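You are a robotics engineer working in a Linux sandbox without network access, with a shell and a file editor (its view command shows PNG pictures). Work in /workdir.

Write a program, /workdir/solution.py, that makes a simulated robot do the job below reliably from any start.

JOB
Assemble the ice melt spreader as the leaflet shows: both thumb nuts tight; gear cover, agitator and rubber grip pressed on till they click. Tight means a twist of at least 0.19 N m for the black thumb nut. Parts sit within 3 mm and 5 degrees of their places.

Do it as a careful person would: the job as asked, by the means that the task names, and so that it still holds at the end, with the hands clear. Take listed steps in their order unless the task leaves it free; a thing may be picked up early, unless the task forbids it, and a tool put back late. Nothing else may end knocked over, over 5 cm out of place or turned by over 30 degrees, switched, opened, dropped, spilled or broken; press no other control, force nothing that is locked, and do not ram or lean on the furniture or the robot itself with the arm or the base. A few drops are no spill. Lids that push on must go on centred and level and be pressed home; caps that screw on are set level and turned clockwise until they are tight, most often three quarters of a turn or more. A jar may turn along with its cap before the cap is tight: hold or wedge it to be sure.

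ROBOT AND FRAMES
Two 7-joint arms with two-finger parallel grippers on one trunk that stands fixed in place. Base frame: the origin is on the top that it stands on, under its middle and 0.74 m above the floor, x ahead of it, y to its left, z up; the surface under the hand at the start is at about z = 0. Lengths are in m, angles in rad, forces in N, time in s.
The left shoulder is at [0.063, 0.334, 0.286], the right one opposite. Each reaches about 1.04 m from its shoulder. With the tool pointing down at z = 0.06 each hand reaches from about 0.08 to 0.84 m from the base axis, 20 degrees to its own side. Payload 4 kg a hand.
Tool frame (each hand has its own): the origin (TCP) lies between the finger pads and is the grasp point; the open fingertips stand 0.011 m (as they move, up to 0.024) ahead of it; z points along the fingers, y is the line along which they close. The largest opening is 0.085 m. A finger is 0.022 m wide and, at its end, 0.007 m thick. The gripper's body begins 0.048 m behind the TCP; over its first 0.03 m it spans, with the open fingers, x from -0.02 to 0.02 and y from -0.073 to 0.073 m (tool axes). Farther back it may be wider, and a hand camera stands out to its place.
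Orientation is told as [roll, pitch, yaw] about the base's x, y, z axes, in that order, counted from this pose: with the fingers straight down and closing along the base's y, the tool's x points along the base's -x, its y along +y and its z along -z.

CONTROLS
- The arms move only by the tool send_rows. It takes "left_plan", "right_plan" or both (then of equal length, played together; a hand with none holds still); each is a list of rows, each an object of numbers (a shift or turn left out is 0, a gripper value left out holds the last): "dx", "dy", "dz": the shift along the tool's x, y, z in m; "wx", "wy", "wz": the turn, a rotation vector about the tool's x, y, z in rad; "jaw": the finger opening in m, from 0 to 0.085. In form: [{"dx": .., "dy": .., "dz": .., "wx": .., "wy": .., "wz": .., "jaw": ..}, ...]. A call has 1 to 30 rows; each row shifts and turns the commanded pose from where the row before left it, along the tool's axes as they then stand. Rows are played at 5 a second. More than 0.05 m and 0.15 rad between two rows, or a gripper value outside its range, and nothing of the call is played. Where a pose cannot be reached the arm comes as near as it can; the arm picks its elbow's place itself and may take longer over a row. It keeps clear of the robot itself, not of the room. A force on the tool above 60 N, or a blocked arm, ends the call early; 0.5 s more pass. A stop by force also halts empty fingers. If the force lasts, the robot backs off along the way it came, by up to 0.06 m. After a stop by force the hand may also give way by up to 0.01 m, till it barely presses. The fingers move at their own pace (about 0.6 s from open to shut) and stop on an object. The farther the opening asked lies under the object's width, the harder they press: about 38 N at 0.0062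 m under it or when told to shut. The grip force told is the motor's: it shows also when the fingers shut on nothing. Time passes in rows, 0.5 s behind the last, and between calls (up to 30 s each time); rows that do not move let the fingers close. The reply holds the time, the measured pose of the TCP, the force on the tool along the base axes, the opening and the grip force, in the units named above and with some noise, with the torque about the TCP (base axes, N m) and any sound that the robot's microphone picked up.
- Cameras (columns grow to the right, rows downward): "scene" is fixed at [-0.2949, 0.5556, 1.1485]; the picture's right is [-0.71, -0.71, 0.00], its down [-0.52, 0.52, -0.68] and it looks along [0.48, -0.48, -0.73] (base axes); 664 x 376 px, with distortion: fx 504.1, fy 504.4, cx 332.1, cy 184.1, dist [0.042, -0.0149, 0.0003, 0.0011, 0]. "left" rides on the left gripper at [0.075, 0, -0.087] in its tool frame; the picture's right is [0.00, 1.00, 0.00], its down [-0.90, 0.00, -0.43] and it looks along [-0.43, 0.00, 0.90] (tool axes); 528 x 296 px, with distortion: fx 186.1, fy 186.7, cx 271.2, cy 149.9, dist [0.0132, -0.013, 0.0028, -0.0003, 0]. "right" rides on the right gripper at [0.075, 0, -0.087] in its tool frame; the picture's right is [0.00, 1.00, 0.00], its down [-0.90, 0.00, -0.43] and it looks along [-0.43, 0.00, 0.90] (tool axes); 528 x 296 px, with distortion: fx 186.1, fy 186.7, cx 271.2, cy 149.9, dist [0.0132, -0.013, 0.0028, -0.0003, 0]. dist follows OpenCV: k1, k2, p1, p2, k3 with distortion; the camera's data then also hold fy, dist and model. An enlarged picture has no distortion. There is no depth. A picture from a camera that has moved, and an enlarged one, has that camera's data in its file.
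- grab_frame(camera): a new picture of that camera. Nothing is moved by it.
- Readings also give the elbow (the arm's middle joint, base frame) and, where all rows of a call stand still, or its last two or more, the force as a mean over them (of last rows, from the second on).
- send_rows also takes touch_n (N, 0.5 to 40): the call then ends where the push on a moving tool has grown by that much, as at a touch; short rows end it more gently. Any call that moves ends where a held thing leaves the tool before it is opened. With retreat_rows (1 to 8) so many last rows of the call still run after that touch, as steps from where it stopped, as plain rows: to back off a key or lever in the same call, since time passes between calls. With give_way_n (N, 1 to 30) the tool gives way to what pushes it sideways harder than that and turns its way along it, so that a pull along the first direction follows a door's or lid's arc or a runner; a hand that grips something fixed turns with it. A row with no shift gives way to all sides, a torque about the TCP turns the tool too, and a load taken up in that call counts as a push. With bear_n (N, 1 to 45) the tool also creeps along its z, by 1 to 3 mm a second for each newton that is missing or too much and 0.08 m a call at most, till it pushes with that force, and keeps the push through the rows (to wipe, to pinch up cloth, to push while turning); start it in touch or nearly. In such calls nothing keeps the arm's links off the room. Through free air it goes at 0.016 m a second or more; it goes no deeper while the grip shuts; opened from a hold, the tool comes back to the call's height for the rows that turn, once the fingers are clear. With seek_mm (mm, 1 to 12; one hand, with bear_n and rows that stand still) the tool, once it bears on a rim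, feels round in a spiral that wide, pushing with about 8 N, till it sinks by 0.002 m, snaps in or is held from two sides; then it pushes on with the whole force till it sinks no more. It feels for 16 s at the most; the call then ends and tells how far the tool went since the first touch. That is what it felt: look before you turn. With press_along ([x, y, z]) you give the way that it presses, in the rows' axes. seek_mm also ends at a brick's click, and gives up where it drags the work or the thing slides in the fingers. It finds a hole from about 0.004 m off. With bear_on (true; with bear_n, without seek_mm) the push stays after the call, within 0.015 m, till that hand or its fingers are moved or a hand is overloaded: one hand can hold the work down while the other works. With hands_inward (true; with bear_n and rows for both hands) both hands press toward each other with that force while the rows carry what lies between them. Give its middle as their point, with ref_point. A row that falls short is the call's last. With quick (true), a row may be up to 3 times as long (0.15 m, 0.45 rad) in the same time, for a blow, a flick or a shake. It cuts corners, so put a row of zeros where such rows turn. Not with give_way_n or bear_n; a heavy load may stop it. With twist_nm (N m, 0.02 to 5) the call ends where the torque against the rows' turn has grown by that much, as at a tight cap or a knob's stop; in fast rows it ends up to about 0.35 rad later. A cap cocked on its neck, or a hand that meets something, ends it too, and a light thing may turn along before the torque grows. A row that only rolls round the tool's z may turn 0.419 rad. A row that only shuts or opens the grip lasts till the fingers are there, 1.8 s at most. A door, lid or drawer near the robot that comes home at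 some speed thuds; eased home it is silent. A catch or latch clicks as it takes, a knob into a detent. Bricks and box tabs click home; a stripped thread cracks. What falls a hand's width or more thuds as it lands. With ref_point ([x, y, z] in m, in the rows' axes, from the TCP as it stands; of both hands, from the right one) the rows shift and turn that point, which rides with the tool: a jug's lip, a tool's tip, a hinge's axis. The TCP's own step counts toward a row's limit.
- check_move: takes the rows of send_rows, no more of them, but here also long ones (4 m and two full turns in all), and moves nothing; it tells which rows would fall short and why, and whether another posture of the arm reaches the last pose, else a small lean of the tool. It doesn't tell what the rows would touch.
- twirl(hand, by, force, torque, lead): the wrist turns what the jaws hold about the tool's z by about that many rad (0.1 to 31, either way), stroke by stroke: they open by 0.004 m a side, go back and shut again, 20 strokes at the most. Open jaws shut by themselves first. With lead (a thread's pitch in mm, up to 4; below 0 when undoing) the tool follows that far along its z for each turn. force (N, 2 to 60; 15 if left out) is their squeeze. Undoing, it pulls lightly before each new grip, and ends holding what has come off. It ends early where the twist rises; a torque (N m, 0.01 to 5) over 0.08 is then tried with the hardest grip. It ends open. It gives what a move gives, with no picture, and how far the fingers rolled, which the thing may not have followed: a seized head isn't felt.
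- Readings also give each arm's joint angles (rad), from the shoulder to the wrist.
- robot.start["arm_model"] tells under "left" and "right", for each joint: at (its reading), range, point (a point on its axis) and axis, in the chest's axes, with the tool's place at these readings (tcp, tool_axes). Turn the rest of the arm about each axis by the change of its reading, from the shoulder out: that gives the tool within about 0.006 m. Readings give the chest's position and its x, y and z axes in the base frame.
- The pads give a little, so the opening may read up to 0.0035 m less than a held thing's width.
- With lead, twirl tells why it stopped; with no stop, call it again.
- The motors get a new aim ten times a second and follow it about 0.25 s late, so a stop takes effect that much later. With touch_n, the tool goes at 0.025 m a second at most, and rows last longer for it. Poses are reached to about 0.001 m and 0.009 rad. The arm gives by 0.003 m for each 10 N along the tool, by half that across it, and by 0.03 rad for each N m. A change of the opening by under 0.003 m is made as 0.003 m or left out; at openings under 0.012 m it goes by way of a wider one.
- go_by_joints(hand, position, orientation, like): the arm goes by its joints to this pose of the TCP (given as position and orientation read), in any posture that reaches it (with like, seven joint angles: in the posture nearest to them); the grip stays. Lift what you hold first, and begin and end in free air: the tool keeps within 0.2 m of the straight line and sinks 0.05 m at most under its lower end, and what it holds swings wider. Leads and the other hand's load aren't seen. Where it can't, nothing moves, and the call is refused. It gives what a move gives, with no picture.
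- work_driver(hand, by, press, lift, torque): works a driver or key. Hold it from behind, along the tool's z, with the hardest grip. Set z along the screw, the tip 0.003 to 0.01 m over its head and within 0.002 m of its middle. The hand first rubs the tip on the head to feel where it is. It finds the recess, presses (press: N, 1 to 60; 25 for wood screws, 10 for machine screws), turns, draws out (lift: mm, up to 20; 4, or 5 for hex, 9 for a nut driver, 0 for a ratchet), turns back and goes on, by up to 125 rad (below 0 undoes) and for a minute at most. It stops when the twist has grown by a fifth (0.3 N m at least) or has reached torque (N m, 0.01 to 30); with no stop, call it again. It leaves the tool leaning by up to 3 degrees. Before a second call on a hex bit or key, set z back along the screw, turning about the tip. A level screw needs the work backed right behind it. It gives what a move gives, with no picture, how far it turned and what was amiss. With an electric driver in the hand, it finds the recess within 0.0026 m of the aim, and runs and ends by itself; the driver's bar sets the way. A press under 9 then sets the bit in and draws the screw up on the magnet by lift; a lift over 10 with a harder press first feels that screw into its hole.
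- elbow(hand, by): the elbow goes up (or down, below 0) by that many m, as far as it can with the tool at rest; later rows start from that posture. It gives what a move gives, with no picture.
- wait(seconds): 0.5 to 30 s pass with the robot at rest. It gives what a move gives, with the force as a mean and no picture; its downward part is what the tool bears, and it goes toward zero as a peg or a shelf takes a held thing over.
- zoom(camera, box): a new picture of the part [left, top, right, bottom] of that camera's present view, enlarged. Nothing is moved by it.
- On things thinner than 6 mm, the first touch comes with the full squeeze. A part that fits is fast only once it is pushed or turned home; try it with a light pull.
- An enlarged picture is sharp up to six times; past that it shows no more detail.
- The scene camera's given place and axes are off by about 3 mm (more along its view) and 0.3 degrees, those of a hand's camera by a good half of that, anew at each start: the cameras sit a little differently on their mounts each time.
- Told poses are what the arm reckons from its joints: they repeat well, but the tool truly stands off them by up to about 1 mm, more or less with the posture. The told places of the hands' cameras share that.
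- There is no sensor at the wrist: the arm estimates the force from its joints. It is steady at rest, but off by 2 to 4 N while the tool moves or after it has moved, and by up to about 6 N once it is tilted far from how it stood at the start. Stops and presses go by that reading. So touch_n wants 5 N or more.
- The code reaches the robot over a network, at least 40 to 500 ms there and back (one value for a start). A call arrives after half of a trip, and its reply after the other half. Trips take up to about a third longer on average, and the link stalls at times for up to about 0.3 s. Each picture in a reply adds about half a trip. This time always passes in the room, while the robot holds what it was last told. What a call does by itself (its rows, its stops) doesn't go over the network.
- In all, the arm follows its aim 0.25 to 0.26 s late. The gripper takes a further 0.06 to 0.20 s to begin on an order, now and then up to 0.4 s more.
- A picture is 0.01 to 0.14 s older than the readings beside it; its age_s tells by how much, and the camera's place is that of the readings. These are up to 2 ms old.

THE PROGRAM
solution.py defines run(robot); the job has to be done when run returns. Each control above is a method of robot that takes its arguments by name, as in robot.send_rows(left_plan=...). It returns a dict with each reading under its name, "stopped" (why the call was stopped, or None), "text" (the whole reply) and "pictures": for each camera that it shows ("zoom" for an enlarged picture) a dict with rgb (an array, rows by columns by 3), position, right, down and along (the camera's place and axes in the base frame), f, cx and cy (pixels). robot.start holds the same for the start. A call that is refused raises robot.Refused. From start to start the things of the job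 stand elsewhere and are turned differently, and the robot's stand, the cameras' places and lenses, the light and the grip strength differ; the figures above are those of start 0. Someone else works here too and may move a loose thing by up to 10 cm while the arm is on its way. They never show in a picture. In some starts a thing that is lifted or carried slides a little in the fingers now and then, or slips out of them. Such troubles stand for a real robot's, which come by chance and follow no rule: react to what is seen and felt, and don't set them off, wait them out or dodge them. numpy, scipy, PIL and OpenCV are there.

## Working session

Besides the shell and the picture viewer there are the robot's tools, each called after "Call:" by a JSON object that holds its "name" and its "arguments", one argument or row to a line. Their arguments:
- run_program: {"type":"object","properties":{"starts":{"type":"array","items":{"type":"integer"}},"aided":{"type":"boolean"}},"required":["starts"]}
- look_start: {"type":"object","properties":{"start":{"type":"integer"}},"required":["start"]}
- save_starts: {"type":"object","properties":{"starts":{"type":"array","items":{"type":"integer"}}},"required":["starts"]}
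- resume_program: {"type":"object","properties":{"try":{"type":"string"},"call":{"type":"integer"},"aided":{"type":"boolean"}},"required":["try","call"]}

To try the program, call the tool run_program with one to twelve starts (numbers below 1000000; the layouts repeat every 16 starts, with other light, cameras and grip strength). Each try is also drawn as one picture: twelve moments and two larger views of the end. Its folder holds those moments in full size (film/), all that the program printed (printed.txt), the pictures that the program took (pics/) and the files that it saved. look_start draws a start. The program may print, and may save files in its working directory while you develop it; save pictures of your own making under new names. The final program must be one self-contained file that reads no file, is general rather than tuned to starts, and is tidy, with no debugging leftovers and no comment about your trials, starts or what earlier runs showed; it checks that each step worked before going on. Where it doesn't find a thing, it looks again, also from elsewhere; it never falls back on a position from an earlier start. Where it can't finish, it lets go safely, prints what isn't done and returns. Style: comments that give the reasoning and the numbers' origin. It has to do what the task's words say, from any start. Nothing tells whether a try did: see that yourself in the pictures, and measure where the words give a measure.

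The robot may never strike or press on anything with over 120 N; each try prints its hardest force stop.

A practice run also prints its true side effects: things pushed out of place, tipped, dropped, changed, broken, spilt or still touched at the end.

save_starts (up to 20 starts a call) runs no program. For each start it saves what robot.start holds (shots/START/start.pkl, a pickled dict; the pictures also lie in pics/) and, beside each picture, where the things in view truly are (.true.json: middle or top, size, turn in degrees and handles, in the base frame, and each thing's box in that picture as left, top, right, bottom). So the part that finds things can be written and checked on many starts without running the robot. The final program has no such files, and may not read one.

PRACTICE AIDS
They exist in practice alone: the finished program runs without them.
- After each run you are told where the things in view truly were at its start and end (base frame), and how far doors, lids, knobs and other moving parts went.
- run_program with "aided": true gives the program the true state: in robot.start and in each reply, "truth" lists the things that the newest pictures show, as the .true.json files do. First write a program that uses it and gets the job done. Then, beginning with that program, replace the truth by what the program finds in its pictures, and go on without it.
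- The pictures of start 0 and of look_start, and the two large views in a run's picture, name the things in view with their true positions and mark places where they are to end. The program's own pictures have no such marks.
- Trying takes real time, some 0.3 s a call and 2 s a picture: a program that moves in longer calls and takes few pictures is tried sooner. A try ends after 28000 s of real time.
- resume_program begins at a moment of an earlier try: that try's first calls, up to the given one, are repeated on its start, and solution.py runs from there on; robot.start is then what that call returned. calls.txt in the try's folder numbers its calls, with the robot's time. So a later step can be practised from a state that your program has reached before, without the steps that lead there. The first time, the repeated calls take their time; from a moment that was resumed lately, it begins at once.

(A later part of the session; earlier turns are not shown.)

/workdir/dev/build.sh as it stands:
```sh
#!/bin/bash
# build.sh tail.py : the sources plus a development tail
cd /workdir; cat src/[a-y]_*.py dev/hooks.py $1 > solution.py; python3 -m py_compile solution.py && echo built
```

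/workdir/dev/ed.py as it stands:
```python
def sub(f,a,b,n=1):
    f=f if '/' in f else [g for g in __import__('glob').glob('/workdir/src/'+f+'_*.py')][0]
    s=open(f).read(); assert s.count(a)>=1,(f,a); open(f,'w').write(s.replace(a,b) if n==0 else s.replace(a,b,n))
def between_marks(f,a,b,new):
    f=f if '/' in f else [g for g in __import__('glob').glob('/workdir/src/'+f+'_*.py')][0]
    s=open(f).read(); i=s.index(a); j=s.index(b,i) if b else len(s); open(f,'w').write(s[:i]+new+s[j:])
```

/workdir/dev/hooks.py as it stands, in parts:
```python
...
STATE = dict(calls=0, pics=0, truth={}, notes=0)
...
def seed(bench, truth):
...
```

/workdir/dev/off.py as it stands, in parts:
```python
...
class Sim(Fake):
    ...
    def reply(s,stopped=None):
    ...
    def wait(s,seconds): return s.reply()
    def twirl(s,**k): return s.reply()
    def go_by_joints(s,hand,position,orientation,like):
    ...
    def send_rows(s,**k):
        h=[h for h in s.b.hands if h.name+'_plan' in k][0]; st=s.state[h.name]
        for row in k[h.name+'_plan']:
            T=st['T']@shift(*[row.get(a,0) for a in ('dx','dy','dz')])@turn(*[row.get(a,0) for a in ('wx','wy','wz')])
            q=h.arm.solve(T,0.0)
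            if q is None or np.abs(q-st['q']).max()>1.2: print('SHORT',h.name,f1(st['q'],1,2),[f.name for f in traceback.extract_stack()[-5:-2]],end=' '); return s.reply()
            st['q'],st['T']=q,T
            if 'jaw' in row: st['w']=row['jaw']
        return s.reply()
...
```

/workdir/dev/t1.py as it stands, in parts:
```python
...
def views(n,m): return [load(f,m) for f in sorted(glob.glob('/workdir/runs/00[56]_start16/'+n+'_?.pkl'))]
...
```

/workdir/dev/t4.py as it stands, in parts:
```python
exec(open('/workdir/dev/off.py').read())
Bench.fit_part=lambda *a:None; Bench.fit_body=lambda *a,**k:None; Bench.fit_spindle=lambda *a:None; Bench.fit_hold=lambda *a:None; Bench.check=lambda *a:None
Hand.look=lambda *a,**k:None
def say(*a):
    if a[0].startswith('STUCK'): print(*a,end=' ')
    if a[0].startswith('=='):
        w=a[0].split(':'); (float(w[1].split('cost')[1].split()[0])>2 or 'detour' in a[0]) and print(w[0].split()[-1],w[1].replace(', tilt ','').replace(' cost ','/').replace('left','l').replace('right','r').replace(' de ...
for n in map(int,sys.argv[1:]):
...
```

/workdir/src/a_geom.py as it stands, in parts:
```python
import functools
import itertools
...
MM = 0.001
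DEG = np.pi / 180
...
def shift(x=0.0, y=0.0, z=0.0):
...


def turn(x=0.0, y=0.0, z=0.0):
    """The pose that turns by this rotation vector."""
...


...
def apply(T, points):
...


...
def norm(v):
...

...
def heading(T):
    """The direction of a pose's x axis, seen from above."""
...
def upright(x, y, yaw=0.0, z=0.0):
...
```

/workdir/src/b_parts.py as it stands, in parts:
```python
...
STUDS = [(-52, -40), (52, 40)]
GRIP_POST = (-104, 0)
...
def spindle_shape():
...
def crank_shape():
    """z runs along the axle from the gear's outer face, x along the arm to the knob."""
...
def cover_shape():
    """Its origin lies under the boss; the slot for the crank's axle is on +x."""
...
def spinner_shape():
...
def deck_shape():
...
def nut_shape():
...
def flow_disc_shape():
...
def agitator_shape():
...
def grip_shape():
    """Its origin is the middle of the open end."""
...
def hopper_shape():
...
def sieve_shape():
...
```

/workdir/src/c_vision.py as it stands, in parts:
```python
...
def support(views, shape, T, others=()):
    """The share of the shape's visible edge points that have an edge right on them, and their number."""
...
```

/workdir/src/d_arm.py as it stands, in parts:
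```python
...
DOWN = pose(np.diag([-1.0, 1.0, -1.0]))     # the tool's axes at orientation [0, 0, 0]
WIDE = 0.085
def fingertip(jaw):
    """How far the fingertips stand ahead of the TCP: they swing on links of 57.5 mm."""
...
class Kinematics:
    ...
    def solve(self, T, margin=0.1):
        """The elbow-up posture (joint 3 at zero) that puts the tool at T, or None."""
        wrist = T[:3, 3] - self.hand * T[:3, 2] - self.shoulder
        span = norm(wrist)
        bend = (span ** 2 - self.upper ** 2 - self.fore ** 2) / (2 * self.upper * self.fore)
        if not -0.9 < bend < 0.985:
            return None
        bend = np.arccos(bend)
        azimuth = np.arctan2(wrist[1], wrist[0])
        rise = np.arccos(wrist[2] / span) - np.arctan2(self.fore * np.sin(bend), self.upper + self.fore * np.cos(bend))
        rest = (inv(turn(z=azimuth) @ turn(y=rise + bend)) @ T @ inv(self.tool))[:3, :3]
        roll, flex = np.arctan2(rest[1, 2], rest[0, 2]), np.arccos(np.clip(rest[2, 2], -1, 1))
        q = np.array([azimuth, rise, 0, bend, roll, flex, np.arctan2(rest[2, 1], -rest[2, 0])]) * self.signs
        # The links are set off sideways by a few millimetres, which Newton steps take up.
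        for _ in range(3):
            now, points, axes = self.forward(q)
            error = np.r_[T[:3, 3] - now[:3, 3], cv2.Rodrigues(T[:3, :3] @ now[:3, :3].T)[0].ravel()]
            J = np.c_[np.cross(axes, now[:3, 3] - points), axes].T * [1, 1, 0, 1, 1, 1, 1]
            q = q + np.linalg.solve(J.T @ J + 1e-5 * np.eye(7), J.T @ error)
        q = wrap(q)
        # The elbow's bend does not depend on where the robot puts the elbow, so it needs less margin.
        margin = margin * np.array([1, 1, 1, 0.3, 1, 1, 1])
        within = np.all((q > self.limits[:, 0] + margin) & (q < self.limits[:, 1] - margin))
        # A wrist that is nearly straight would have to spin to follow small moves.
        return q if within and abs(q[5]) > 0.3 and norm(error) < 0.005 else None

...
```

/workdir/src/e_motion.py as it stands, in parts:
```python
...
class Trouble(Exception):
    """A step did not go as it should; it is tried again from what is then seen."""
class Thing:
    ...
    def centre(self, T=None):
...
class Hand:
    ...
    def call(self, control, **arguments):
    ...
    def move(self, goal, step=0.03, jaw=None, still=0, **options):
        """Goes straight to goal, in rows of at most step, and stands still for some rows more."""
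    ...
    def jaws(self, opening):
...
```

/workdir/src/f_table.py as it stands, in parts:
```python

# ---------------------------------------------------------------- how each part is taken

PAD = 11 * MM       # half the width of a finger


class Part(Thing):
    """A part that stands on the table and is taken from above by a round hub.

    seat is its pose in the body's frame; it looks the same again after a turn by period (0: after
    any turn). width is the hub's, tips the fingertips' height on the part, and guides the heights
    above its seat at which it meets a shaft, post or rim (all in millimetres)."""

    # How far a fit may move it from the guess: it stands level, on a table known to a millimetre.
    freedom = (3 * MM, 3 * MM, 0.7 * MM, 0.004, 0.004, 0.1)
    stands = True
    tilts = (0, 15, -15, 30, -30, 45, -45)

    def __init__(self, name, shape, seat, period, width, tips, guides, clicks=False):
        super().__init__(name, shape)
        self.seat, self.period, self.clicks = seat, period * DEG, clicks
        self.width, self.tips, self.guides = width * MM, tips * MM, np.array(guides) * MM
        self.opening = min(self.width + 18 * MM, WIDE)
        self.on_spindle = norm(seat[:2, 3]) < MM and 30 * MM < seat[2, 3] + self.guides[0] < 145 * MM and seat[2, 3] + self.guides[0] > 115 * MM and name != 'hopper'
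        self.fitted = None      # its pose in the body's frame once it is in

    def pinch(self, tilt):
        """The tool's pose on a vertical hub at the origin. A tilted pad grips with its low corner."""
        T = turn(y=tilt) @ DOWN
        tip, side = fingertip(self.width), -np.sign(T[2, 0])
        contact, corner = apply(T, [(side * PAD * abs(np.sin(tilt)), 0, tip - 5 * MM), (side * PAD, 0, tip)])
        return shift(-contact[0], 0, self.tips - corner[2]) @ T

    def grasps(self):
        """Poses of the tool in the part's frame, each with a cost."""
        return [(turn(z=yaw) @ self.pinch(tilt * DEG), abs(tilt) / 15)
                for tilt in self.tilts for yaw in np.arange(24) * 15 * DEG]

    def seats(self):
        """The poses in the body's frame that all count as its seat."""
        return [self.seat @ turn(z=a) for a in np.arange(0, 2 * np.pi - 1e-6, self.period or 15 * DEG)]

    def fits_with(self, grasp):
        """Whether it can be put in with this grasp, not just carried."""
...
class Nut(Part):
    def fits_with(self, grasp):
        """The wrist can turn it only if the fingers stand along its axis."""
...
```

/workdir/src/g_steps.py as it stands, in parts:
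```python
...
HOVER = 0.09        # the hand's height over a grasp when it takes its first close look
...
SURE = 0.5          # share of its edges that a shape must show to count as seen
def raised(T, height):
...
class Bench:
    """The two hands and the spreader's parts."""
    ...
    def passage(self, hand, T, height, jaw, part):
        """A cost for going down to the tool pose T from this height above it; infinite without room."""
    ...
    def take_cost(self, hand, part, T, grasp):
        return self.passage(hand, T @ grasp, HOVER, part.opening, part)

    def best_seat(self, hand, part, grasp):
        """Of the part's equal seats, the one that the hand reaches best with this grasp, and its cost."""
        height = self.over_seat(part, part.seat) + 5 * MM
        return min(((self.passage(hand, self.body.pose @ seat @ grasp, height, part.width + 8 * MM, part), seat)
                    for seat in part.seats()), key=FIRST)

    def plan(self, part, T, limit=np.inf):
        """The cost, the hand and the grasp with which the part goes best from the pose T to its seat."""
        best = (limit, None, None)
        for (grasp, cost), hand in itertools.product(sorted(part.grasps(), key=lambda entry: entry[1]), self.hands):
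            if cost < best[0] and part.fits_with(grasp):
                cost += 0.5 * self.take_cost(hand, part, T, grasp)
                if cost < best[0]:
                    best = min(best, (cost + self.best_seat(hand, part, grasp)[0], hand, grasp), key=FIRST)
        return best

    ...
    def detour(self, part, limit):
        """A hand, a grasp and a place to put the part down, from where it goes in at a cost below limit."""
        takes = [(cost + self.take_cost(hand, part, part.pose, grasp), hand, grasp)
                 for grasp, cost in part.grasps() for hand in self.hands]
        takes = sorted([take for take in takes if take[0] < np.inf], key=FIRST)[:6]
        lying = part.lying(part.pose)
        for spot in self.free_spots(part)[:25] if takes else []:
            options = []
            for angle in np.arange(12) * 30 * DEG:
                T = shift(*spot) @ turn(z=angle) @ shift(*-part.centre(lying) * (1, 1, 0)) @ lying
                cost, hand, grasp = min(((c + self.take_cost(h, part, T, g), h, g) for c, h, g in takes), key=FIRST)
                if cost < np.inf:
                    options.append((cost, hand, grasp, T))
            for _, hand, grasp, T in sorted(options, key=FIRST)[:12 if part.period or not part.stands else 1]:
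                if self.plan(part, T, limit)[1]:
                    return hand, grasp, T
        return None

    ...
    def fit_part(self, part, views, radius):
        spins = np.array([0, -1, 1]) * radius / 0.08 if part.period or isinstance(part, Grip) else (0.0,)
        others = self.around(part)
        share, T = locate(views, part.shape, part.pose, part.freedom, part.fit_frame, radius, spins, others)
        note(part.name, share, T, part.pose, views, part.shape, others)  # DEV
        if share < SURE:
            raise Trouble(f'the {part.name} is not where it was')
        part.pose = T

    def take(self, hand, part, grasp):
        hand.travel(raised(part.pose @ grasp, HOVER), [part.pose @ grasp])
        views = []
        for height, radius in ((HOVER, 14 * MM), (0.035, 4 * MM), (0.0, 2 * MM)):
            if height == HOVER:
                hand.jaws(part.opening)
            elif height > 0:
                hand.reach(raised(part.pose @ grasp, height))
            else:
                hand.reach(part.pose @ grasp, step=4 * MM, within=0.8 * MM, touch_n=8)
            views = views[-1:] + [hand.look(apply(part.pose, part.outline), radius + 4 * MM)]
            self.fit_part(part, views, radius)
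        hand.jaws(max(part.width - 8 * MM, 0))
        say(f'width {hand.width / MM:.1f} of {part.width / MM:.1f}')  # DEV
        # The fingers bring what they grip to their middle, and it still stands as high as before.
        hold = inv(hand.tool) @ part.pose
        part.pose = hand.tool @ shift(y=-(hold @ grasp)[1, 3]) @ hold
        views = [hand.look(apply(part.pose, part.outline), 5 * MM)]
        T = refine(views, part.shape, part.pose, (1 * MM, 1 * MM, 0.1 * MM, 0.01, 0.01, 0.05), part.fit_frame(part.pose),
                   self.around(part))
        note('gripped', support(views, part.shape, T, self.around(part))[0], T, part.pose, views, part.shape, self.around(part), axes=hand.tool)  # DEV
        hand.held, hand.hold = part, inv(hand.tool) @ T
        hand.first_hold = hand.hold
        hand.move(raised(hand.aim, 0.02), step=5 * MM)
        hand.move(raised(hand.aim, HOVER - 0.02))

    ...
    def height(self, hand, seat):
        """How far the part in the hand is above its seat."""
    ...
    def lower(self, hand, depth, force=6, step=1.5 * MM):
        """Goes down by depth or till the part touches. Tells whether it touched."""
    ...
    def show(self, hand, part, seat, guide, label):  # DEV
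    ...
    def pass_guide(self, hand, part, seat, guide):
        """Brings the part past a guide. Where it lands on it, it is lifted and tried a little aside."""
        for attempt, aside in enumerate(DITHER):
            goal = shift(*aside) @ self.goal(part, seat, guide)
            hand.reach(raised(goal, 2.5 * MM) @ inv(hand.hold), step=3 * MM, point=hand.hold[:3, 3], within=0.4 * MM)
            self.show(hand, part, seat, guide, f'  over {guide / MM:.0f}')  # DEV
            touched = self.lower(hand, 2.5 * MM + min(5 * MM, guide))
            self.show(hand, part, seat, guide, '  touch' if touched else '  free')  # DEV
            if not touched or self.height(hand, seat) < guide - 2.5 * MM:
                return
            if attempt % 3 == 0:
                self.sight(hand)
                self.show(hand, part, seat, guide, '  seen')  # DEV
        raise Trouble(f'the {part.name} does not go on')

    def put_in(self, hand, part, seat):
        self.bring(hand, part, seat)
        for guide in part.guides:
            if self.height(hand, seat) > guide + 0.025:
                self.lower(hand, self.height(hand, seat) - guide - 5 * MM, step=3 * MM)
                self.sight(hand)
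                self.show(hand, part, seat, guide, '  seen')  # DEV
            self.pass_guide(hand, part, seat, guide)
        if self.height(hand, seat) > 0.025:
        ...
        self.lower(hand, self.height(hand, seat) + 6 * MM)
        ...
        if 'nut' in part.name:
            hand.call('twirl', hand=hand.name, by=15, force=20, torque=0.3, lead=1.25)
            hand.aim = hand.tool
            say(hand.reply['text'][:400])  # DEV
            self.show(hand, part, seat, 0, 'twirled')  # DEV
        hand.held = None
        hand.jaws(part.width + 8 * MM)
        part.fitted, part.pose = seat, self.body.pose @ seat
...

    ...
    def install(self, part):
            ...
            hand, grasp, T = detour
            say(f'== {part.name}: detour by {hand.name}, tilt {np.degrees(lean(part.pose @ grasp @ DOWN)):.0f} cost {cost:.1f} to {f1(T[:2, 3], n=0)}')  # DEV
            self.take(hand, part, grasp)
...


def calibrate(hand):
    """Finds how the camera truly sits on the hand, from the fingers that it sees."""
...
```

View /tmp/a.png

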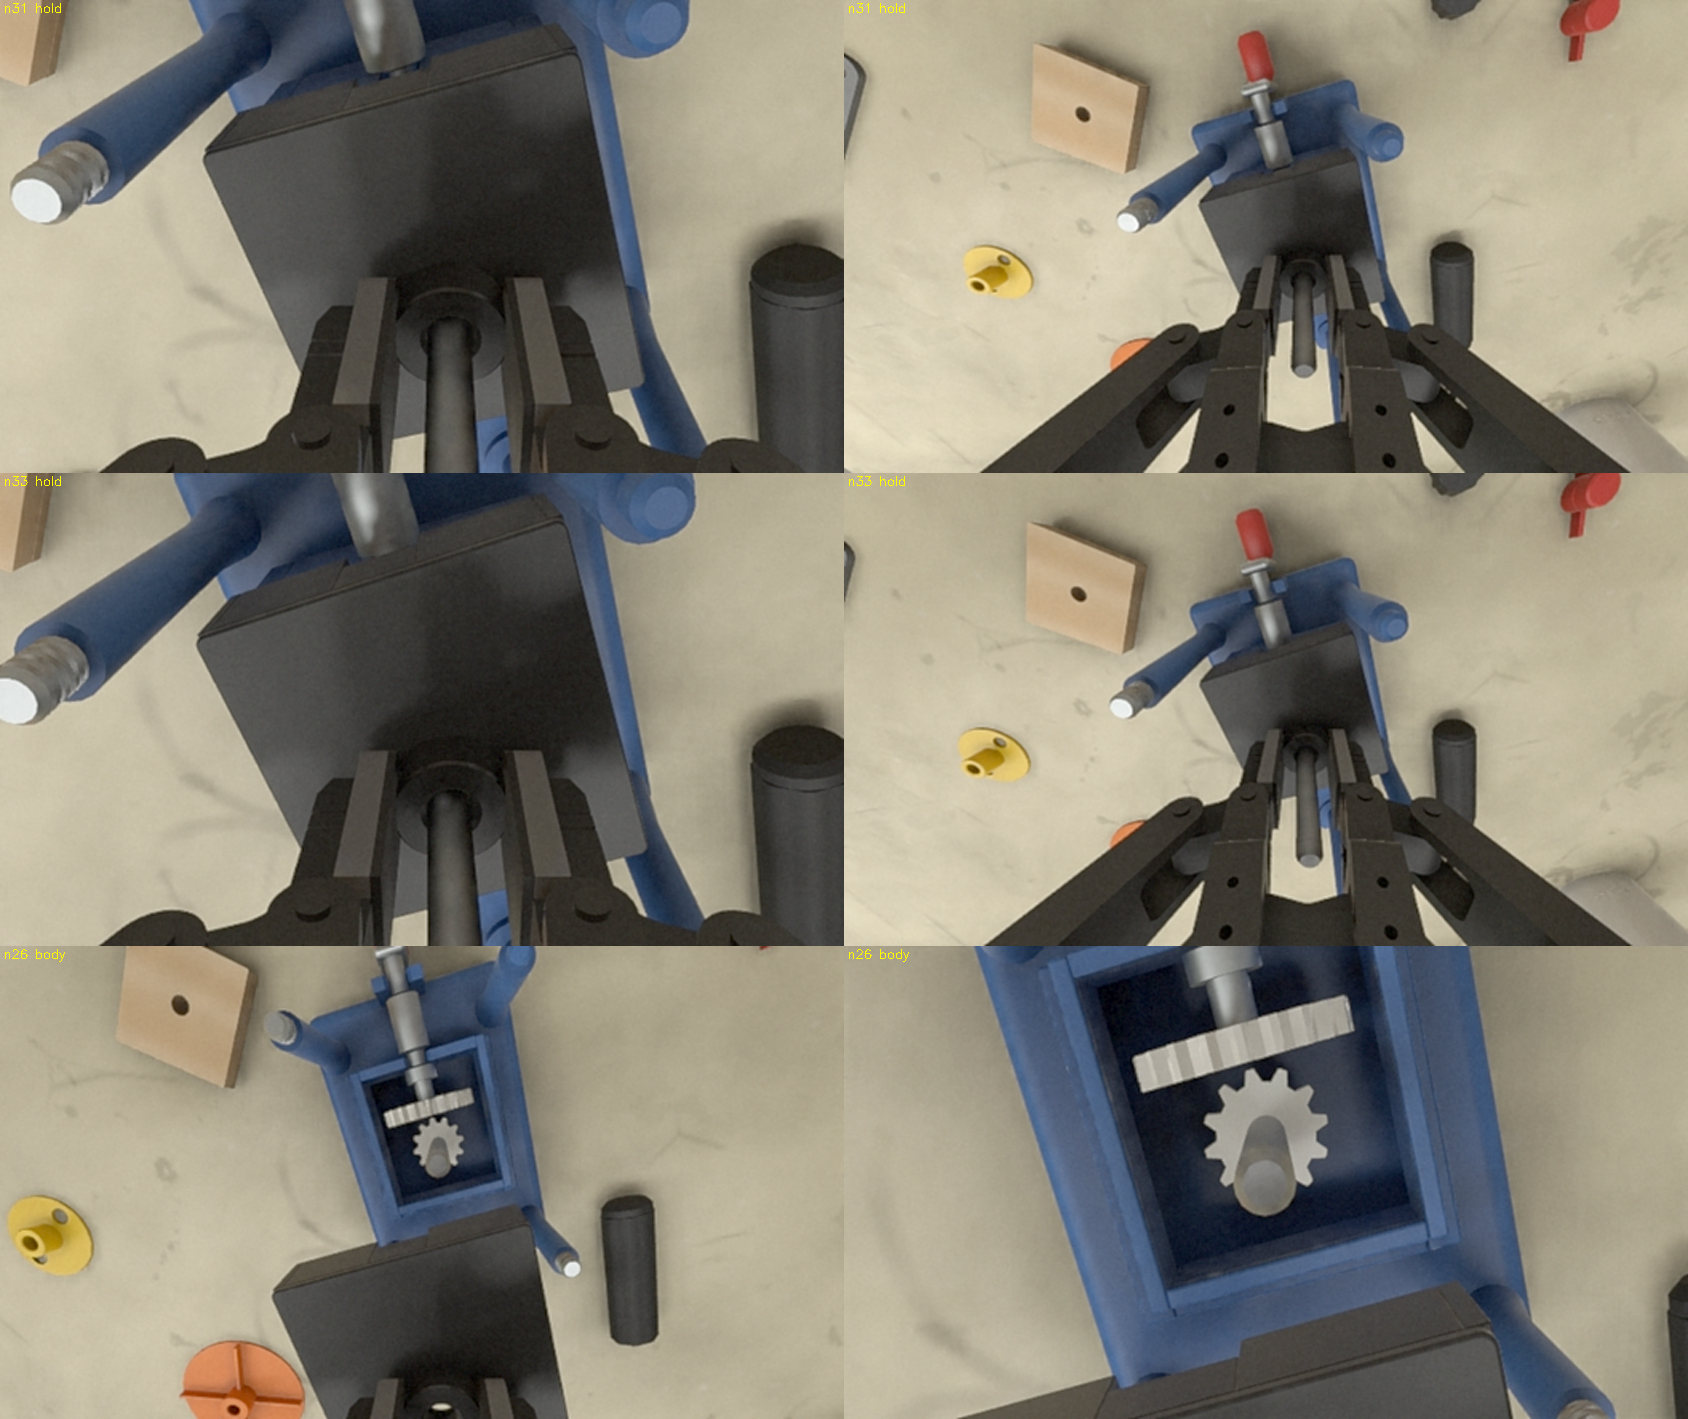

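```bash
cd /workdir && cat > /tmp/e2.py <<'EOF'
exec(open('/workdir/dev/ed.py').read())
sub('a', "import functools", "import collections\nimport functools")
open('/workdir/src/f_table.py','w').write('''

# ---------------------------------------------------------------- how each part is taken

PAD = 11 * MM       # half the width of a finger


class Grasp(collections.namedtuple('Grasp', 'pose width cost fits')):
    """The tool's pose in the part's frame, the width between the fingers, how poor a choice it is,
    and whether the part can be put in with it or only carried."""

    @property
    def opening(self):
        return min(self.width + 18 * MM, WIDE)


def pinch(tilt, width, tips):
    """The tool's pose on a vertical hub at the origin, leaning by tilt degrees about the line along
    which the fingers close, with their lowest corner at the height tips (mm)."""
    T = turn(y=tilt * DEG) @ DOWN
    tip, side = fingertip(width), -np.sign(T[2, 0])
    contact, corner = apply(T, [(side * PAD * abs(np.sin(tilt * DEG)), 0, tip - 5 * MM), (side * PAD, 0, tip)])
    return shift(-contact[0], 0, tips * MM - corner[2]) @ T


def crosswise(tilt, side, width, depth, along, corner=0):
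    """The tool's pose across a part that lies with its x axis down. The fingers lean by tilt degrees
    toward the part's -z end and reach depth mm below its axis; their ends lie at z = along mm, or with
    corner = -1 the corner nearer that end does."""
    T = turn(y=(90 + tilt) * DEG) @ turn(z=np.pi * (side < 0))
    ends = apply(T, [(side * PAD, 0, fingertip(width)), (-side * PAD, 0, fingertip(width))])
    at = ends[0] if corner else (ends[:, 0].max(), 0, ends[ends[:, 0].argmax(), 2] if abs(tilt) > 20 else ends[:, 2].mean())
    return shift(*(np.array([depth, 0, along]) * MM - at)) @ T


class Part(Thing):
    """A part that stands on the table and is taken from above by a round hub.

    seat is its pose in the body's frame; it looks the same again after a turn by period (0: after
    any turn). width is the hub's, tips the fingertips' height on the part, and guides the heights
    above its seat at which it meets a shaft, post or rim (all in millimetres)."""

    # How far a fit may move it from the guess: it stands level, on a table known to a millimetre.
    freedom = (3 * MM, 3 * MM, 0.7 * MM, 0.004, 0.004, 0.1)
    stands = True
    tilts = (0, 15, -15, 30, -30, 45, -45)

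    def __init__(self, name, shape, seat, period, width, tips, guides, clicks=False, on_spindle=False):
        super().__init__(name, shape)
        self.seat, self.period, self.clicks, self.on_spindle = seat, period * DEG, clicks, on_spindle
        self.width, self.tips, self.guides = width * MM, tips, np.array(guides) * MM
        self.fitted = None      # its pose in the body's frame once it is in

    def grasps(self):
        return [Grasp(turn(z=yaw) @ pinch(tilt, self.width, self.tips), self.width, abs(tilt) / 15, True)
                for tilt in self.tilts for yaw in np.arange(24) * 15 * DEG]

    def seats(self):
        """The poses in the body's frame that all count as its seat."""
        return [self.seat @ turn(z=a) for a in np.arange(0, 2 * np.pi - 1e-6, self.period or 15 * DEG)]

    def lying(self, T):
        """Its pose when it rests on the bare table, at the place and heading of T."""
        return upright(*T[:2, 3], heading(T))

    def fit_frame(self, T):
        return shift(*self.centre(T))


class Cover(Part):
    """Its boss twists in the fingers at the first touch, and the skirt fits within a degree only. So it
    is taken across its flat sides, by a hand that leans out of the spindle's way."""

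    def grasps(self):
        sides = [Grasp(shift(x * MM) @ turn(z=yaw) @ pinch(tilt, 68 * MM, 9), 68 * MM, abs(x - 5) / 15 + abs(tilt) / 40, True)
                 for x in (-9, -3, 3, 9, 15, 21) for yaw in (0, np.pi) for tilt in (12, -12, 20, -20, 28, -28, 36, -36)]
        return sides + [grasp._replace(cost=grasp.cost + 5) for grasp in super().grasps()]


class Nut(Part):
    def grasps(self):
        """The wrist can turn it only if the fingers stand along its axis."""
        return [grasp._replace(fits=grasp.cost == 0) for grasp in super().grasps()]


class Hopper(Part):
    """It is wider than the jaws open, so they pinch the wall of its rim."""

    def grasps(self):
        return [Grasp(turn(z=yaw) @ shift(y=side * 60.5 * MM) @ pinch(tilt, self.width, self.tips), self.width, abs(tilt) / 15, True)
                for tilt in self.tilts[:5] for side in (-1, 1) for yaw in np.arange(24) * 15 * DEG]


class Crank(Part):
    """It is taken by the flat sides of its arm: anywhere else the hand would meet the body's posts."""

    freedom = (3 * MM, 3 * MM, 1.5 * MM, 0.05, 0.05, 0.1)
    stands = False

    def lying(self, T):
        """On the table it rests on its gear and its knob, and its axle rises by 21 degrees."""
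        return upright(*T[:2, 3], np.arctan2(T[1, 2], T[0, 2]), 18.5 * MM) @ turn(y=69 * DEG)

    def grasps(self):
        # With side 1 the camera looks down on the gear. The pad's corner stays 3 mm off the fork.
        found = [Grasp(crosswise(tilt, side, self.width, 14, 58.5, -1), self.width, abs(tilt - 20) / 15 + 1.5 * (side < 0), True)
                 for tilt in (0, 10, 20, 30, 40) for side in (1, -1)]
        # Just to move it, the round sleeve on its axle allows the hand to lean any way.
        return found + [Grasp(turn(z=roll * DEG) @ crosswise(tilt, side, self.width, 10, 37), self.width,
                              1 + abs(tilt - 20) / 20 + abs(roll) / 20, False)
                        for tilt in (-25, -10, 5, 20, 35, 50) for side in (1, -1) for roll in (0, -18, 18, -35, 35)]


class Grip(Part):
    """It lies on its side (its x axis down) and has to stand, so the tool leans halfway at both ends."""

    freedom = (3 * MM, 3 * MM, 0.7 * MM, 0.01, 0.01, 0.1)
    stands = False

    def lying(self, T):
        return upright(*T[:2, 3], np.arctan2(T[1, 2], T[0, 2]), 14.5 * MM) @ turn(y=90 * DEG)

    def grasps(self):
        return [Grasp(turn(z=roll * DEG) @ crosswise(tilt, side, self.width, 5.5 if roll else 11.5, along), self.width,
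                      abs(tilt - 45) / 20 + (60 - along) / 30 + abs(roll) / 15 + 0.5 * (side < 0), tilt > 20 and along > 40)
                for tilt in (45, 35, 55, 25, 10, -10, -30) for along in (60, 45, 28) for side in (1, -1)
                for roll in (0, -15, 15)]


def part_list():
    """The parts in the leaflet's order."""

    def at(z, xy=(0, 0)):
        return shift(xy[0] * MM, xy[1] * MM, z * MM)

    return [
        Part('gear spindle', spindle_shape(), at(25.2), 0, 8, 92, [9.8]),
        Crank('gear crank', crank_shape(), at(50, (15.25, 0)) @ turn(y=90 * DEG), 360, 14.5, 0, [8]),
        Cover('gear cover', cover_shape(), at(50), 360, 22, 27.8, [68.5, 6], clicks=True, on_spindle=True),
        Part('spinner disc', spinner_shape(), at(86), 90, 20, 12.5, [56.5], on_spindle=True),
        Part('hopper deck', deck_shape(), at(110), 180, 57, 6.5, [32, 12], on_spindle=True),
        *[Nut('black thumb nut', nut_shape(), at(114, stud), 0, 25, 3, [8]) for stud in STUDS],
        Part('flow disc', flow_disc_shape(), at(114), 180, 16.6, 8, [28], on_spindle=True),
        Part('agitator', agitator_shape(), at(133), 180, 16.8, 9, [9], clicks=True, on_spindle=True),
        Grip('rubber grip', grip_shape(), at(25, GRIP_POST), 0, 28, 0, [87], clicks=True),
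        Hopper('hopper', hopper_shape(), at(114), 0, 3, 65, [13]),
        Part('lump sieve', sieve_shape(), at(172), 30, 15.6, 8, [22]),
    ]
''')
sub('g', "return self.passage(hand, T @ grasp, HOVER, part.opening, part)", "return self.passage(hand, T @ grasp.pose, HOVER, grasp.opening, part)")
sub('g', "self.body.pose @ seat @ grasp, height, part.width + 8 * MM, part)", "self.body.pose @ seat @ grasp.pose, height, grasp.width + 6 * MM, part)")
sub('g', """        for (grasp, cost), hand in itertools.product(sorted(part.grasps(), key=lambda entry: entry[1]), self.hands):
            if cost < best[0] and part.fits_with(grasp):
                cost += 0.5 * self.take_cost(hand, part, T, grasp)""", """        for grasp, hand in itertools.product(sorted(part.grasps(), key=lambda grasp: grasp.cost), self.hands):
            if grasp.cost < best[0] and grasp.fits:
                cost = grasp.cost + 0.5 * self.take_cost(hand, part, T, grasp)""")
sub('g', """        takes = [(cost + self.take_cost(hand, part, part.pose, grasp), hand, grasp)
                 for grasp, cost in part.grasps() for hand in self.hands]""", """        takes = [(grasp.cost + self.take_cost(hand, part, part.pose, grasp), hand, grasp)
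                 for grasp in part.grasps() for hand in self.hands]""")
sub('g', "part.pose @ grasp,", "part.pose @ grasp.pose,", 0)
sub('g', "[part.pose @ grasp]", "[part.pose @ grasp.pose]", 0)
sub('g', "part.pose @ grasp @ DOWN", "part.pose @ grasp.pose @ DOWN", 0)
sub('g', "hand.jaws(part.opening)\n            elif", "hand.jaws(grasp.opening)\n            elif")
sub('g', "hand.jaws(max(part.width - 8 * MM, 0))", "hand.jaws(max(grasp.width - 9 * MM, 0))")
sub('g', "of {part.width / MM:.1f}", "of {grasp.width / MM:.1f}")
sub('g', "(hold @ grasp)[1, 3]", "(hold @ grasp.pose)[1, 3]")
sub('g', "hand.jaws(part.width + 8 * MM)", "hand.jaws(hand.width + 7 * MM)")
sub('g', "hand.jaws(part.opening)", "hand.jaws(hand.width + 16 * MM)")
sub('g', """        if share < SURE:
            raise Trouble(f'the {part.name} is not where it was')""", """        if support(views[-1:], part.shape, T, others)[0] < SURE:
            raise Trouble(f'the {part.name} is not where it was')""")
sub('g', "touched = self.lower(hand, 2.5 * MM + min(5 * MM, guide))", "touched = self.lower(hand, 2.5 * MM + min(4.5 * MM, guide), step=0.8 * MM)")
sub('g', "if not touched or self.height(hand, seat) < guide - 2.5 * MM:", "if isinstance(part, Nut) or self.height(hand, seat) < guide - 2.5 * MM:")
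sub('g', """            hand.call('twirl', hand=hand.name, by=15, force=20, torque=0.3, lead=1.25)
            hand.aim = hand.tool
            say(hand.reply['text'][:400])  # DEV
            self.show(hand, part, seat, 0, 'twirled')  # DEV
""", """            for _ in range(3):
                hand.call('twirl', hand=hand.name, by=25, force=15, torque=0.25, lead=1.25)
                hand.aim = hand.tool
                say(hand.reply['text'].split('chest axes')[-1][55:400], hand.reply['stopped'])  # DEV
                self.show(hand, part, seat, 0, 'twirled')  # DEV
                if hand.reply['fingers rolled'] < 24.5:
                    break
""")
EOF
python3 /tmp/e2.py; cat > dev/tail2.py <<'EOF'
def run(robot):
    bench = STATE['bench'] = Bench(robot)
    seed(bench, robot.start['truth'])
    for hand in bench.hands:
        calibrate(hand)
    for part in bench.parts:
        for attempt in range(2):
            try:
                bench.install(part); break
            except Trouble as e:
                say('TROUBLE', e)
                if 'where it was' not in str(e) or any(h.held for h in bench.hands): return
                h = min(bench.hands, key=lambda h: h.tool[2, 3]); h.move(raised(h.aim, 0.1))
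                ts = [t for c in ('scene', h.name) for t in robot.grab_frame(camera=c)['truth'] if t['name'] == part.name and t['centre'][2] < 0.07]; STATE['calls'] += 2
                part.pose = min(map(truth_pose, ts), key=lambda T: norm((T - part.pose)[:3, 3]))
EOF
dev/build.sh dev/tail2.py; timeout 500 python3 dev/t4.py 2 9 0
```

```text
built
2: Traceback (most recent call last):
  File "/workdir/dev/t4.py", line 13, in <module>
    b.install(p)
    ~~~~~~~~~^^^
  File "/workdir/src/g_steps.py", line 367, in install
    self.take(hand, part, grasp)
    ~~~~~~~~~^^^^^^^^^^^^^^^^^^^
  File "/workdir/src/g_steps.py", line 198, in take
    T = refine(views, part.shape, part.pose, (1 * MM, 1 * MM, 0.1 * MM, 0.01, 0.01, 0.05), part.fit_frame(part.pose),
               self.around(part))
  File "/workdir/src/c_vision.py", line 150, in refine
    world, normals, offset, weight = matches(view, shape, T, step, others)
                                     ~~~~~~~^^^^^^^^^^^^^^^^^^^^^^^^^^^^^^
  File "/workdir/src/c_vision.py", line 124, in matches
    points, pixels, normals = view.edges(shape, T, others)
                              ^^^^^^^^^^
AttributeError: 'NoneType' object has no attribute 'edges'
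```

```bash
cd /workdir && cat > /tmp/e3.py <<'EOF'
exec(open('/workdir/dev/ed.py').read())
sub('/workdir/dev/t4.py', "Hand.look=lambda *a,**k:None", "Hand.look=lambda *a,**k:None\nrefine=lambda views,shape,T,*a,**k:T\nsupport=lambda *a,**k:(1.0,100)\nnote=lambda *a,**k:None\ntrace=lambda *a:None")
sub('/workdir/dev/off.py', "def twirl(s,**k): return s.reply()", "def twirl(s,**k): return dict(s.reply(),text='',**{'fingers rolled':3})")
sub('/workdir/dev/off.py', "            if 'jaw' in row: st['w']=row['jaw']", "            if 'jaw' in row: st['w']=row['jaw']+(0.009 if row['jaw']<st['w']-0.015 and T[2,3]<0.11 and h.jaw<0.062 and s.b.__dict__.get('closing') else 0)")
EOF
python3 /tmp/e3.py; timeout 500 python3 dev/t4.py 2 9 0
```

```text
2: 10s 241 calls
9: crank r11/2.3 | grip l29/3.4 | 11s 244 calls
0: crank D l9/inf to 277 147 | crank r1/3.0 | nut D l30/inf to 320 80 | grip D l10/inf to 399 18 | 28s 298 calls
```

Call:
{"name": "run_program", "arguments": {
  "starts": [34,57],
  "aided": true
}}

```text
start 34: the program crashed; ended at 918 s after 417 calls; force stops 0; side effects: none; picture: runs/020_start34/film.png
truly, at the start (base frame, m): spreader body middle [0.373, -0.178, 0.061], turned 136.0 degrees; gear spindle middle [0.338, 0.029, 0.064], turned -47.0 degrees; gear crank middle [0.445, -0.347, 0.025], turned 31.0 degrees; spinner disc middle [0.071, 0.172, 0.011], turned -86.0 degrees; hopper deck middle [0.218, 0.238, 0.009], turned 158.0 degrees; flow disc middle [0.075, -0.097, 0.01], turned -39.0 degrees; hopper middle [0.688, -0.429, 0.04], turned 83.0 degrees; lump sieve middle [0.49, -0.629, 0.012], turned 161.0 degrees; gear cover middle [0.217, -0.021, 0.018], turned 88.0 degrees; black thumb nut middle [0.099, -0.188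, 0.008], turned 57.0 degrees; black thumb nut middle [0.142, -0.063, 0.008], turned 25.0 degrees; agitator middle [0.369, -0.409, 0.009], turned -137.0 degrees; rubber grip middle [0.219, -0.361, 0.015], turned 10.0 degrees; spreader leaflet middle [0.526, 0.064, 0.133], turned -47.0 degrees; spindle holder middle [0.338, 0.029, 0.008], turned -47.0 degrees; crank rest middle [0.606, -0.238, 0.027], turned -45.0 degrees
truly, at the end (base frame, m): spreader body middle [0.376, -0.176, 0.061], turned 134.0 degrees; gear spindle middle [0.358, -0.157, 0.084], turned 119.0 degrees; gear crank middle [0.316, -0.114, 0.038], turned 134.0 degrees; spinner disc middle [0.358, -0.157, 0.097], turned 43.0 degrees; hopper deck middle [0.358, -0.156, 0.119], turned -46.0 degrees; flow disc middle [0.358, -0.157, 0.124], turned -49.0 degrees; hopper middle [0.358, -0.156, 0.154], turned -62.0 degrees; lump sieve middle [0.49, -0.629, 0.012], turned 161.0 degrees; gear cover middle [0.353, -0.152, 0.068], turned 133.0 degrees; black thumb nut middle [0.293, -0.147, 0.126], turned -68.0 degrees; agitator middle [0.358, -0.157, 0.142], turned 133.0 degrees; rubber grip middle [0.219, -0.361, 0.015], turned 10.0 degrees; spreader leaflet middle [0.526, 0.064, 0.133], turned -47.0 degrees; spindle holder middle [0.337, 0.029, 0.008], turned -47.0 degrees; crank rest middle [0.606, -0.238, 0.027], turned -45.0 degrees
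off 0.3 0.4 rot 0.0 -0.2 0.2
seat h 1.5 off -0.2 -0.4 rot 0.1 -0.2 0.2
== black thumb nut: left, tilt 0 cost 1.2
width 25.3 of 25.0
  over 8 h 10.6 off 0.4 -0.0 rot -0.2 0.2 0.2
  touch h 6.4 off 0.3 0.5 rot -0.1 0.2 0.2
seat h 6.4 off 0.3 0.5 rot -0.1 0.2 0.2
ingers rolled: 16.93
strokes: 6 None
twirled h 4.1 off -4.6 -2.0 rot 0.5 0.7 109.5
== black thumb nut: left, tilt 0 cost 1.1
width 25.3 of 25.0
  over 8 h 10.6 off 0.2 0.4 rot -0.3 -0.1 0.1
  touch h 6.5 off 0.7 -0.1 rot 0.1 0.1 0.1
seat h 6.5 off 0.7 -0.1 rot 0.1 0.1 0.1
ingers rolled: 17.104
strokes: 6 None
twirled h 2.6 off 1.7 -0.7 rot -1.7 1.5 99.5
== flow disc: left, tilt 0 cost 0.7
width 16.3 of 16.6
  over 28 h 30.3 off -0.2 0.3 rot 0.0 -0.3 0.1
  free h 23.2 off -0.3 0.0 rot 0.0 -0.3 0.1
seat h 0.6 off -0.6 -0.5 rot 0.0 -0.3 0.1
== agitator: right, tilt 0 cost 0.7
width 16.3 of 16.8
  over 9 h 11.5 off 0.6 0.2 rot 0.1 0.1 -0.1
  free h 4.2 off -0.3 0.0 rot 0.1 0.1 -0.1
seat h 0.6 off -0.6 -0.6 rot 0.1 0.1 0.0
pressed snap h -1.2 off -0.7 -1.0 rot -0.3 0.2 0.0
== rubber grip: right, tilt 45 cost 1.2
TROUBLE the rubber grip is not where it was
== rubber grip: right, tilt 45 cost 1.2
TROUBLE the rubber grip is not where it was
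== hopper: right, tilt 0 cost 0.0
width 2.5 of 3.0
  over 13 h 15.2 off -0.4 -0.4 rot -0.0 -0.2 -0.1
  free h 9.2 off 0.4 0.4 rot 0.1 -0.2 -0.1
seat h -3.6 off 0.4 -0.1 rot 0.1 -0.2 -0.1
TROUBLE the spreader body is not where it was
Traceback (most recent call last):
  File "solution.py", line 1613, in run
    bench.install(part); break
    ~~~~~~~~~~~~~^^^^^^
  File "solution.py", line 1514, in install
    self.check(hand, part)
    ~~~~~~~~~~^^^^^^^^^^^^
  File "solution.py", line 1479, in check
    self.fit_body(views)
    ~~~~~~~~~~~~~^^^^^^^
  File "solution.py", line 1224, in fit_body
    raise Trouble('the spreader body is not where it was')
<run_path>.Trouble: the spreader body is not where it was

During handling of the above exception, another exception occurred:

Traceback (most recent call last):
  File "solution.py", line 1619, in run
    part.pose = min(map(truth_pose, ts), key=lambda T: norm((T - part.pose)[:3, 3]))
                ~~~^^^^^^^^^^^^^^^^^^^^^^^^^^^^^^^^^^^^^^^^^^^^^^^^^^^^^^^^^^^^^^^^^
ValueError: min() iterable argument is empty

start 57: the program ran to its end; ended at 268 s after 191 calls; force stops 0; side effects: spread cover is still touched; picture: runs/020_start57/film.png
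truly, at the start (base frame, m): spreader body middle [0.353, -0.068, 0.061], turned 4.0 degrees; gear spindle middle [0.465, 0.05, 0.064], turned -124.0 degrees; gear crank middle [0.324, -0.373, 0.025], turned -153.0 degrees; spinner disc middle [0.235, 0.106, 0.011], turned -106.0 degrees; hopper deck middle [0.535, 0.25, 0.009], turned -144.0 degrees; flow disc middle [0.369, 0.186, 0.01], turned 39.0 degrees; hopper middle [0.542, -0.5, 0.04], turned -125.0 degrees; lump sieve middle [0.192, -0.513, 0.012], turned -13.0 degrees; gear cover middle [0.177, -0.13, 0.018], turned 79.0 degrees; black thumb nut middle [0.527, -0.076, 0.008], turned 162.0 degrees; black thumb nut middle [0.485, -0.17, 0.008], turned 38.0 degrees; agitator middle [0.459, -0.241, 0.009], turned -176.0 degrees; rubber grip middle [0.284, -0.17, 0.015], turned 2.0 degrees; crank rest middle [0.51, -0.297, 0.027], turned -90.0 degrees; spindle holder middle [0.465, 0.05, 0.008], turned -124.0 degrees; spreader leaflet middle [0.674, -0.1, 0.133], turned -90.0 degrees
truly, at the end (base frame, m): spreader body middle [0.353, -0.068, 0.061], turned 4.0 degrees; gear spindle middle [0.375, -0.068, 0.084], turned -117.0 degrees; gear crank middle [0.439, -0.061, 0.038], turned 4.0 degrees; spinner disc middle [0.235, 0.106, 0.011], turned -106.0 degrees; hopper deck middle [0.535, 0.25, 0.009], turned -144.0 degrees; flow disc middle [0.369, 0.186, 0.01], turned 39.0 degrees; hopper middle [0.542, -0.5, 0.04], turned -125.0 degrees; lump sieve middle [0.192, -0.513, 0.012], turned -13.0 degrees; gear cover middle [0.387, -0.068, 0.137], turned 4.0 degrees; black thumb nut middle [0.527, -0.076, 0.008], turned 162.0 degrees; black thumb nut middle [0.485, -0.17, 0.008], turned 38.0 degrees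; agitator middle [0.459, -0.241, 0.009], turned -176.0 degrees; rubber grip middle [0.284, -0.17, 0.015], turned 2.0 degrees; spindle holder middle [0.465, 0.05, 0.008], turned -124.0 degrees; spreader leaflet middle [0.674, -0.1, 0.133], turned -90.0 degrees; crank rest middle [0.51, -0.297, 0.027], turned -90.0 degrees
== gear spindle: left, tilt 0 cost 0.0
width 7.9 of 8.0
  over 10 h 13.7 off -0.0 -0.8 rot -0.1 0.1 0.1
  touch h 9.6 off -4.1 -0.3 rot -0.1 0.6 0.0
  seen h 8.9 off -5.0 -0.6 rot -0.1 1.3 0.0
  over 10 h 12.1 off 0.0 0.5 rot -0.1 -0.0 -0.1
  free h 5.1 off 0.4 0.1 rot -0.1 -0.0 -0.1
seat h -6.4 off -0.0 -0.7 rot -0.3 0.0 -0.1
== gear crank: right, tilt 11 cost 2.3
width 14.0 of 14.5
  over 8 h 10.1 off -0.1 0.2 rot -0.1 -0.1 0.2
  free h 2.8 off -0.3 -0.1 rot -0.1 -0.1 0.2
seat h 0.8 off -0.1 0.2 rot -0.0 0.2 0.2
== gear cover: right, tilt 20 cost 1.5
width 68.4 of 68.0
  over 68 h 71.0 off -0.4 -0.7 rot 0.2 -0.1 0.2
  touch h 69.5 off 0.5 -0.5 rot 0.3 -0.1 0.2
  seen h 69.3 off 0.8 -0.7 rot -0.1 -0.2 0.5
  over 68 h 71.1 off 0.5 -0.6 rot -0.1 -0.2 -0.0
  touch h 69.4 off 0.6 0.3 rot -0.2 -0.2 0.0
  over 68 h 70.2 off 0.3 -0.7 rot -0.1 0.4 -0.0
  touch h 69.4 off 0.9 -0.1 rot -0.1 0.4 -0.0
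  over 68 h 71.2 off 0.3 0.4 rot -0.1 -0.2 -0.0
  touch h 69.6 off 0.8 0.6 rot -0.1 -0.2 -0.0
  seen h 69.5 off 0.8 0.7 rot -0.1 -0.1 -0.0
  over 68 h 70.5 off -1.0 -0.2 rot 0.4 -0.1 -0.1
  touch h 69.1 off -0.4 0.0 rot 0.4 -0.1 -0.1
  over 68 h 70.7 off 0.5 -0.5 rot -0.1 -0.1 -0.1
  touch h 69.4 off 1.4 -0.4 rot -0.1 -0.1 -0.1
  over 68 h 71.3 off 0.3 1.6 rot -0.1 -0.1 -0.1
  touch h 69.4 off 0.4 1.7 rot -0.1 -0.1 -0.1
  seen h 69.6 off 0.5 1.6 rot -0.2 -0.1 -0.0
  over 68 h 70.6 off -0.4 -1.4 rot 0.2 0.4 0.0
  touch h 69.7 off 0.5 -0.5 rot 0.2 0.4 0.0
  over 68 h 71.4 off 1.3 0.0 rot -0.2 -0.0 0.0
  touch h 69.4 off 2.0 0.2 rot -0.2 -0.0 0.0
  over 68 h 71.3 off -0.7 -0.0 rot 0.2 -0.0 0.0
  touch h 69.7 off -0.1 0.7 rot 0.2 -0.0 0.0
  seen h 69.8 off -0.8 0.3 rot 0.4 -0.0 -0.1
  over 68 h 71.6 off 1.1 -0.5 rot -0.1 -0.0 -0.1
  touch h 69.9 off 1.5 -0.2 rot -0.1 0.0 -0.1
  over 68 h 70.6 off 0.5 1.5 rot -0.1 -0.1 -0.1
  touch h 69.6 off 0.8 1.9 rot -0.1 -0.1 -0.1
  over 68 h 70.6 off -1.0 -0.4 rot -0.1 -0.1 -0.1
  touch h 69.8 off -0.9 -1.0 rot -0.1 -0.1 -0.1
  seen h 69.7 off -0.8 -0.8 rot 0.0 -0.1 -0.1
  over 68 h 71.0 off 1.1 -1.0 rot 0.1 -0.1 0.3
  touch h 69.9 off 1.4 0.3 rot 0.1 0.0 0.3
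TROUBLE the gear cover does not go on
```

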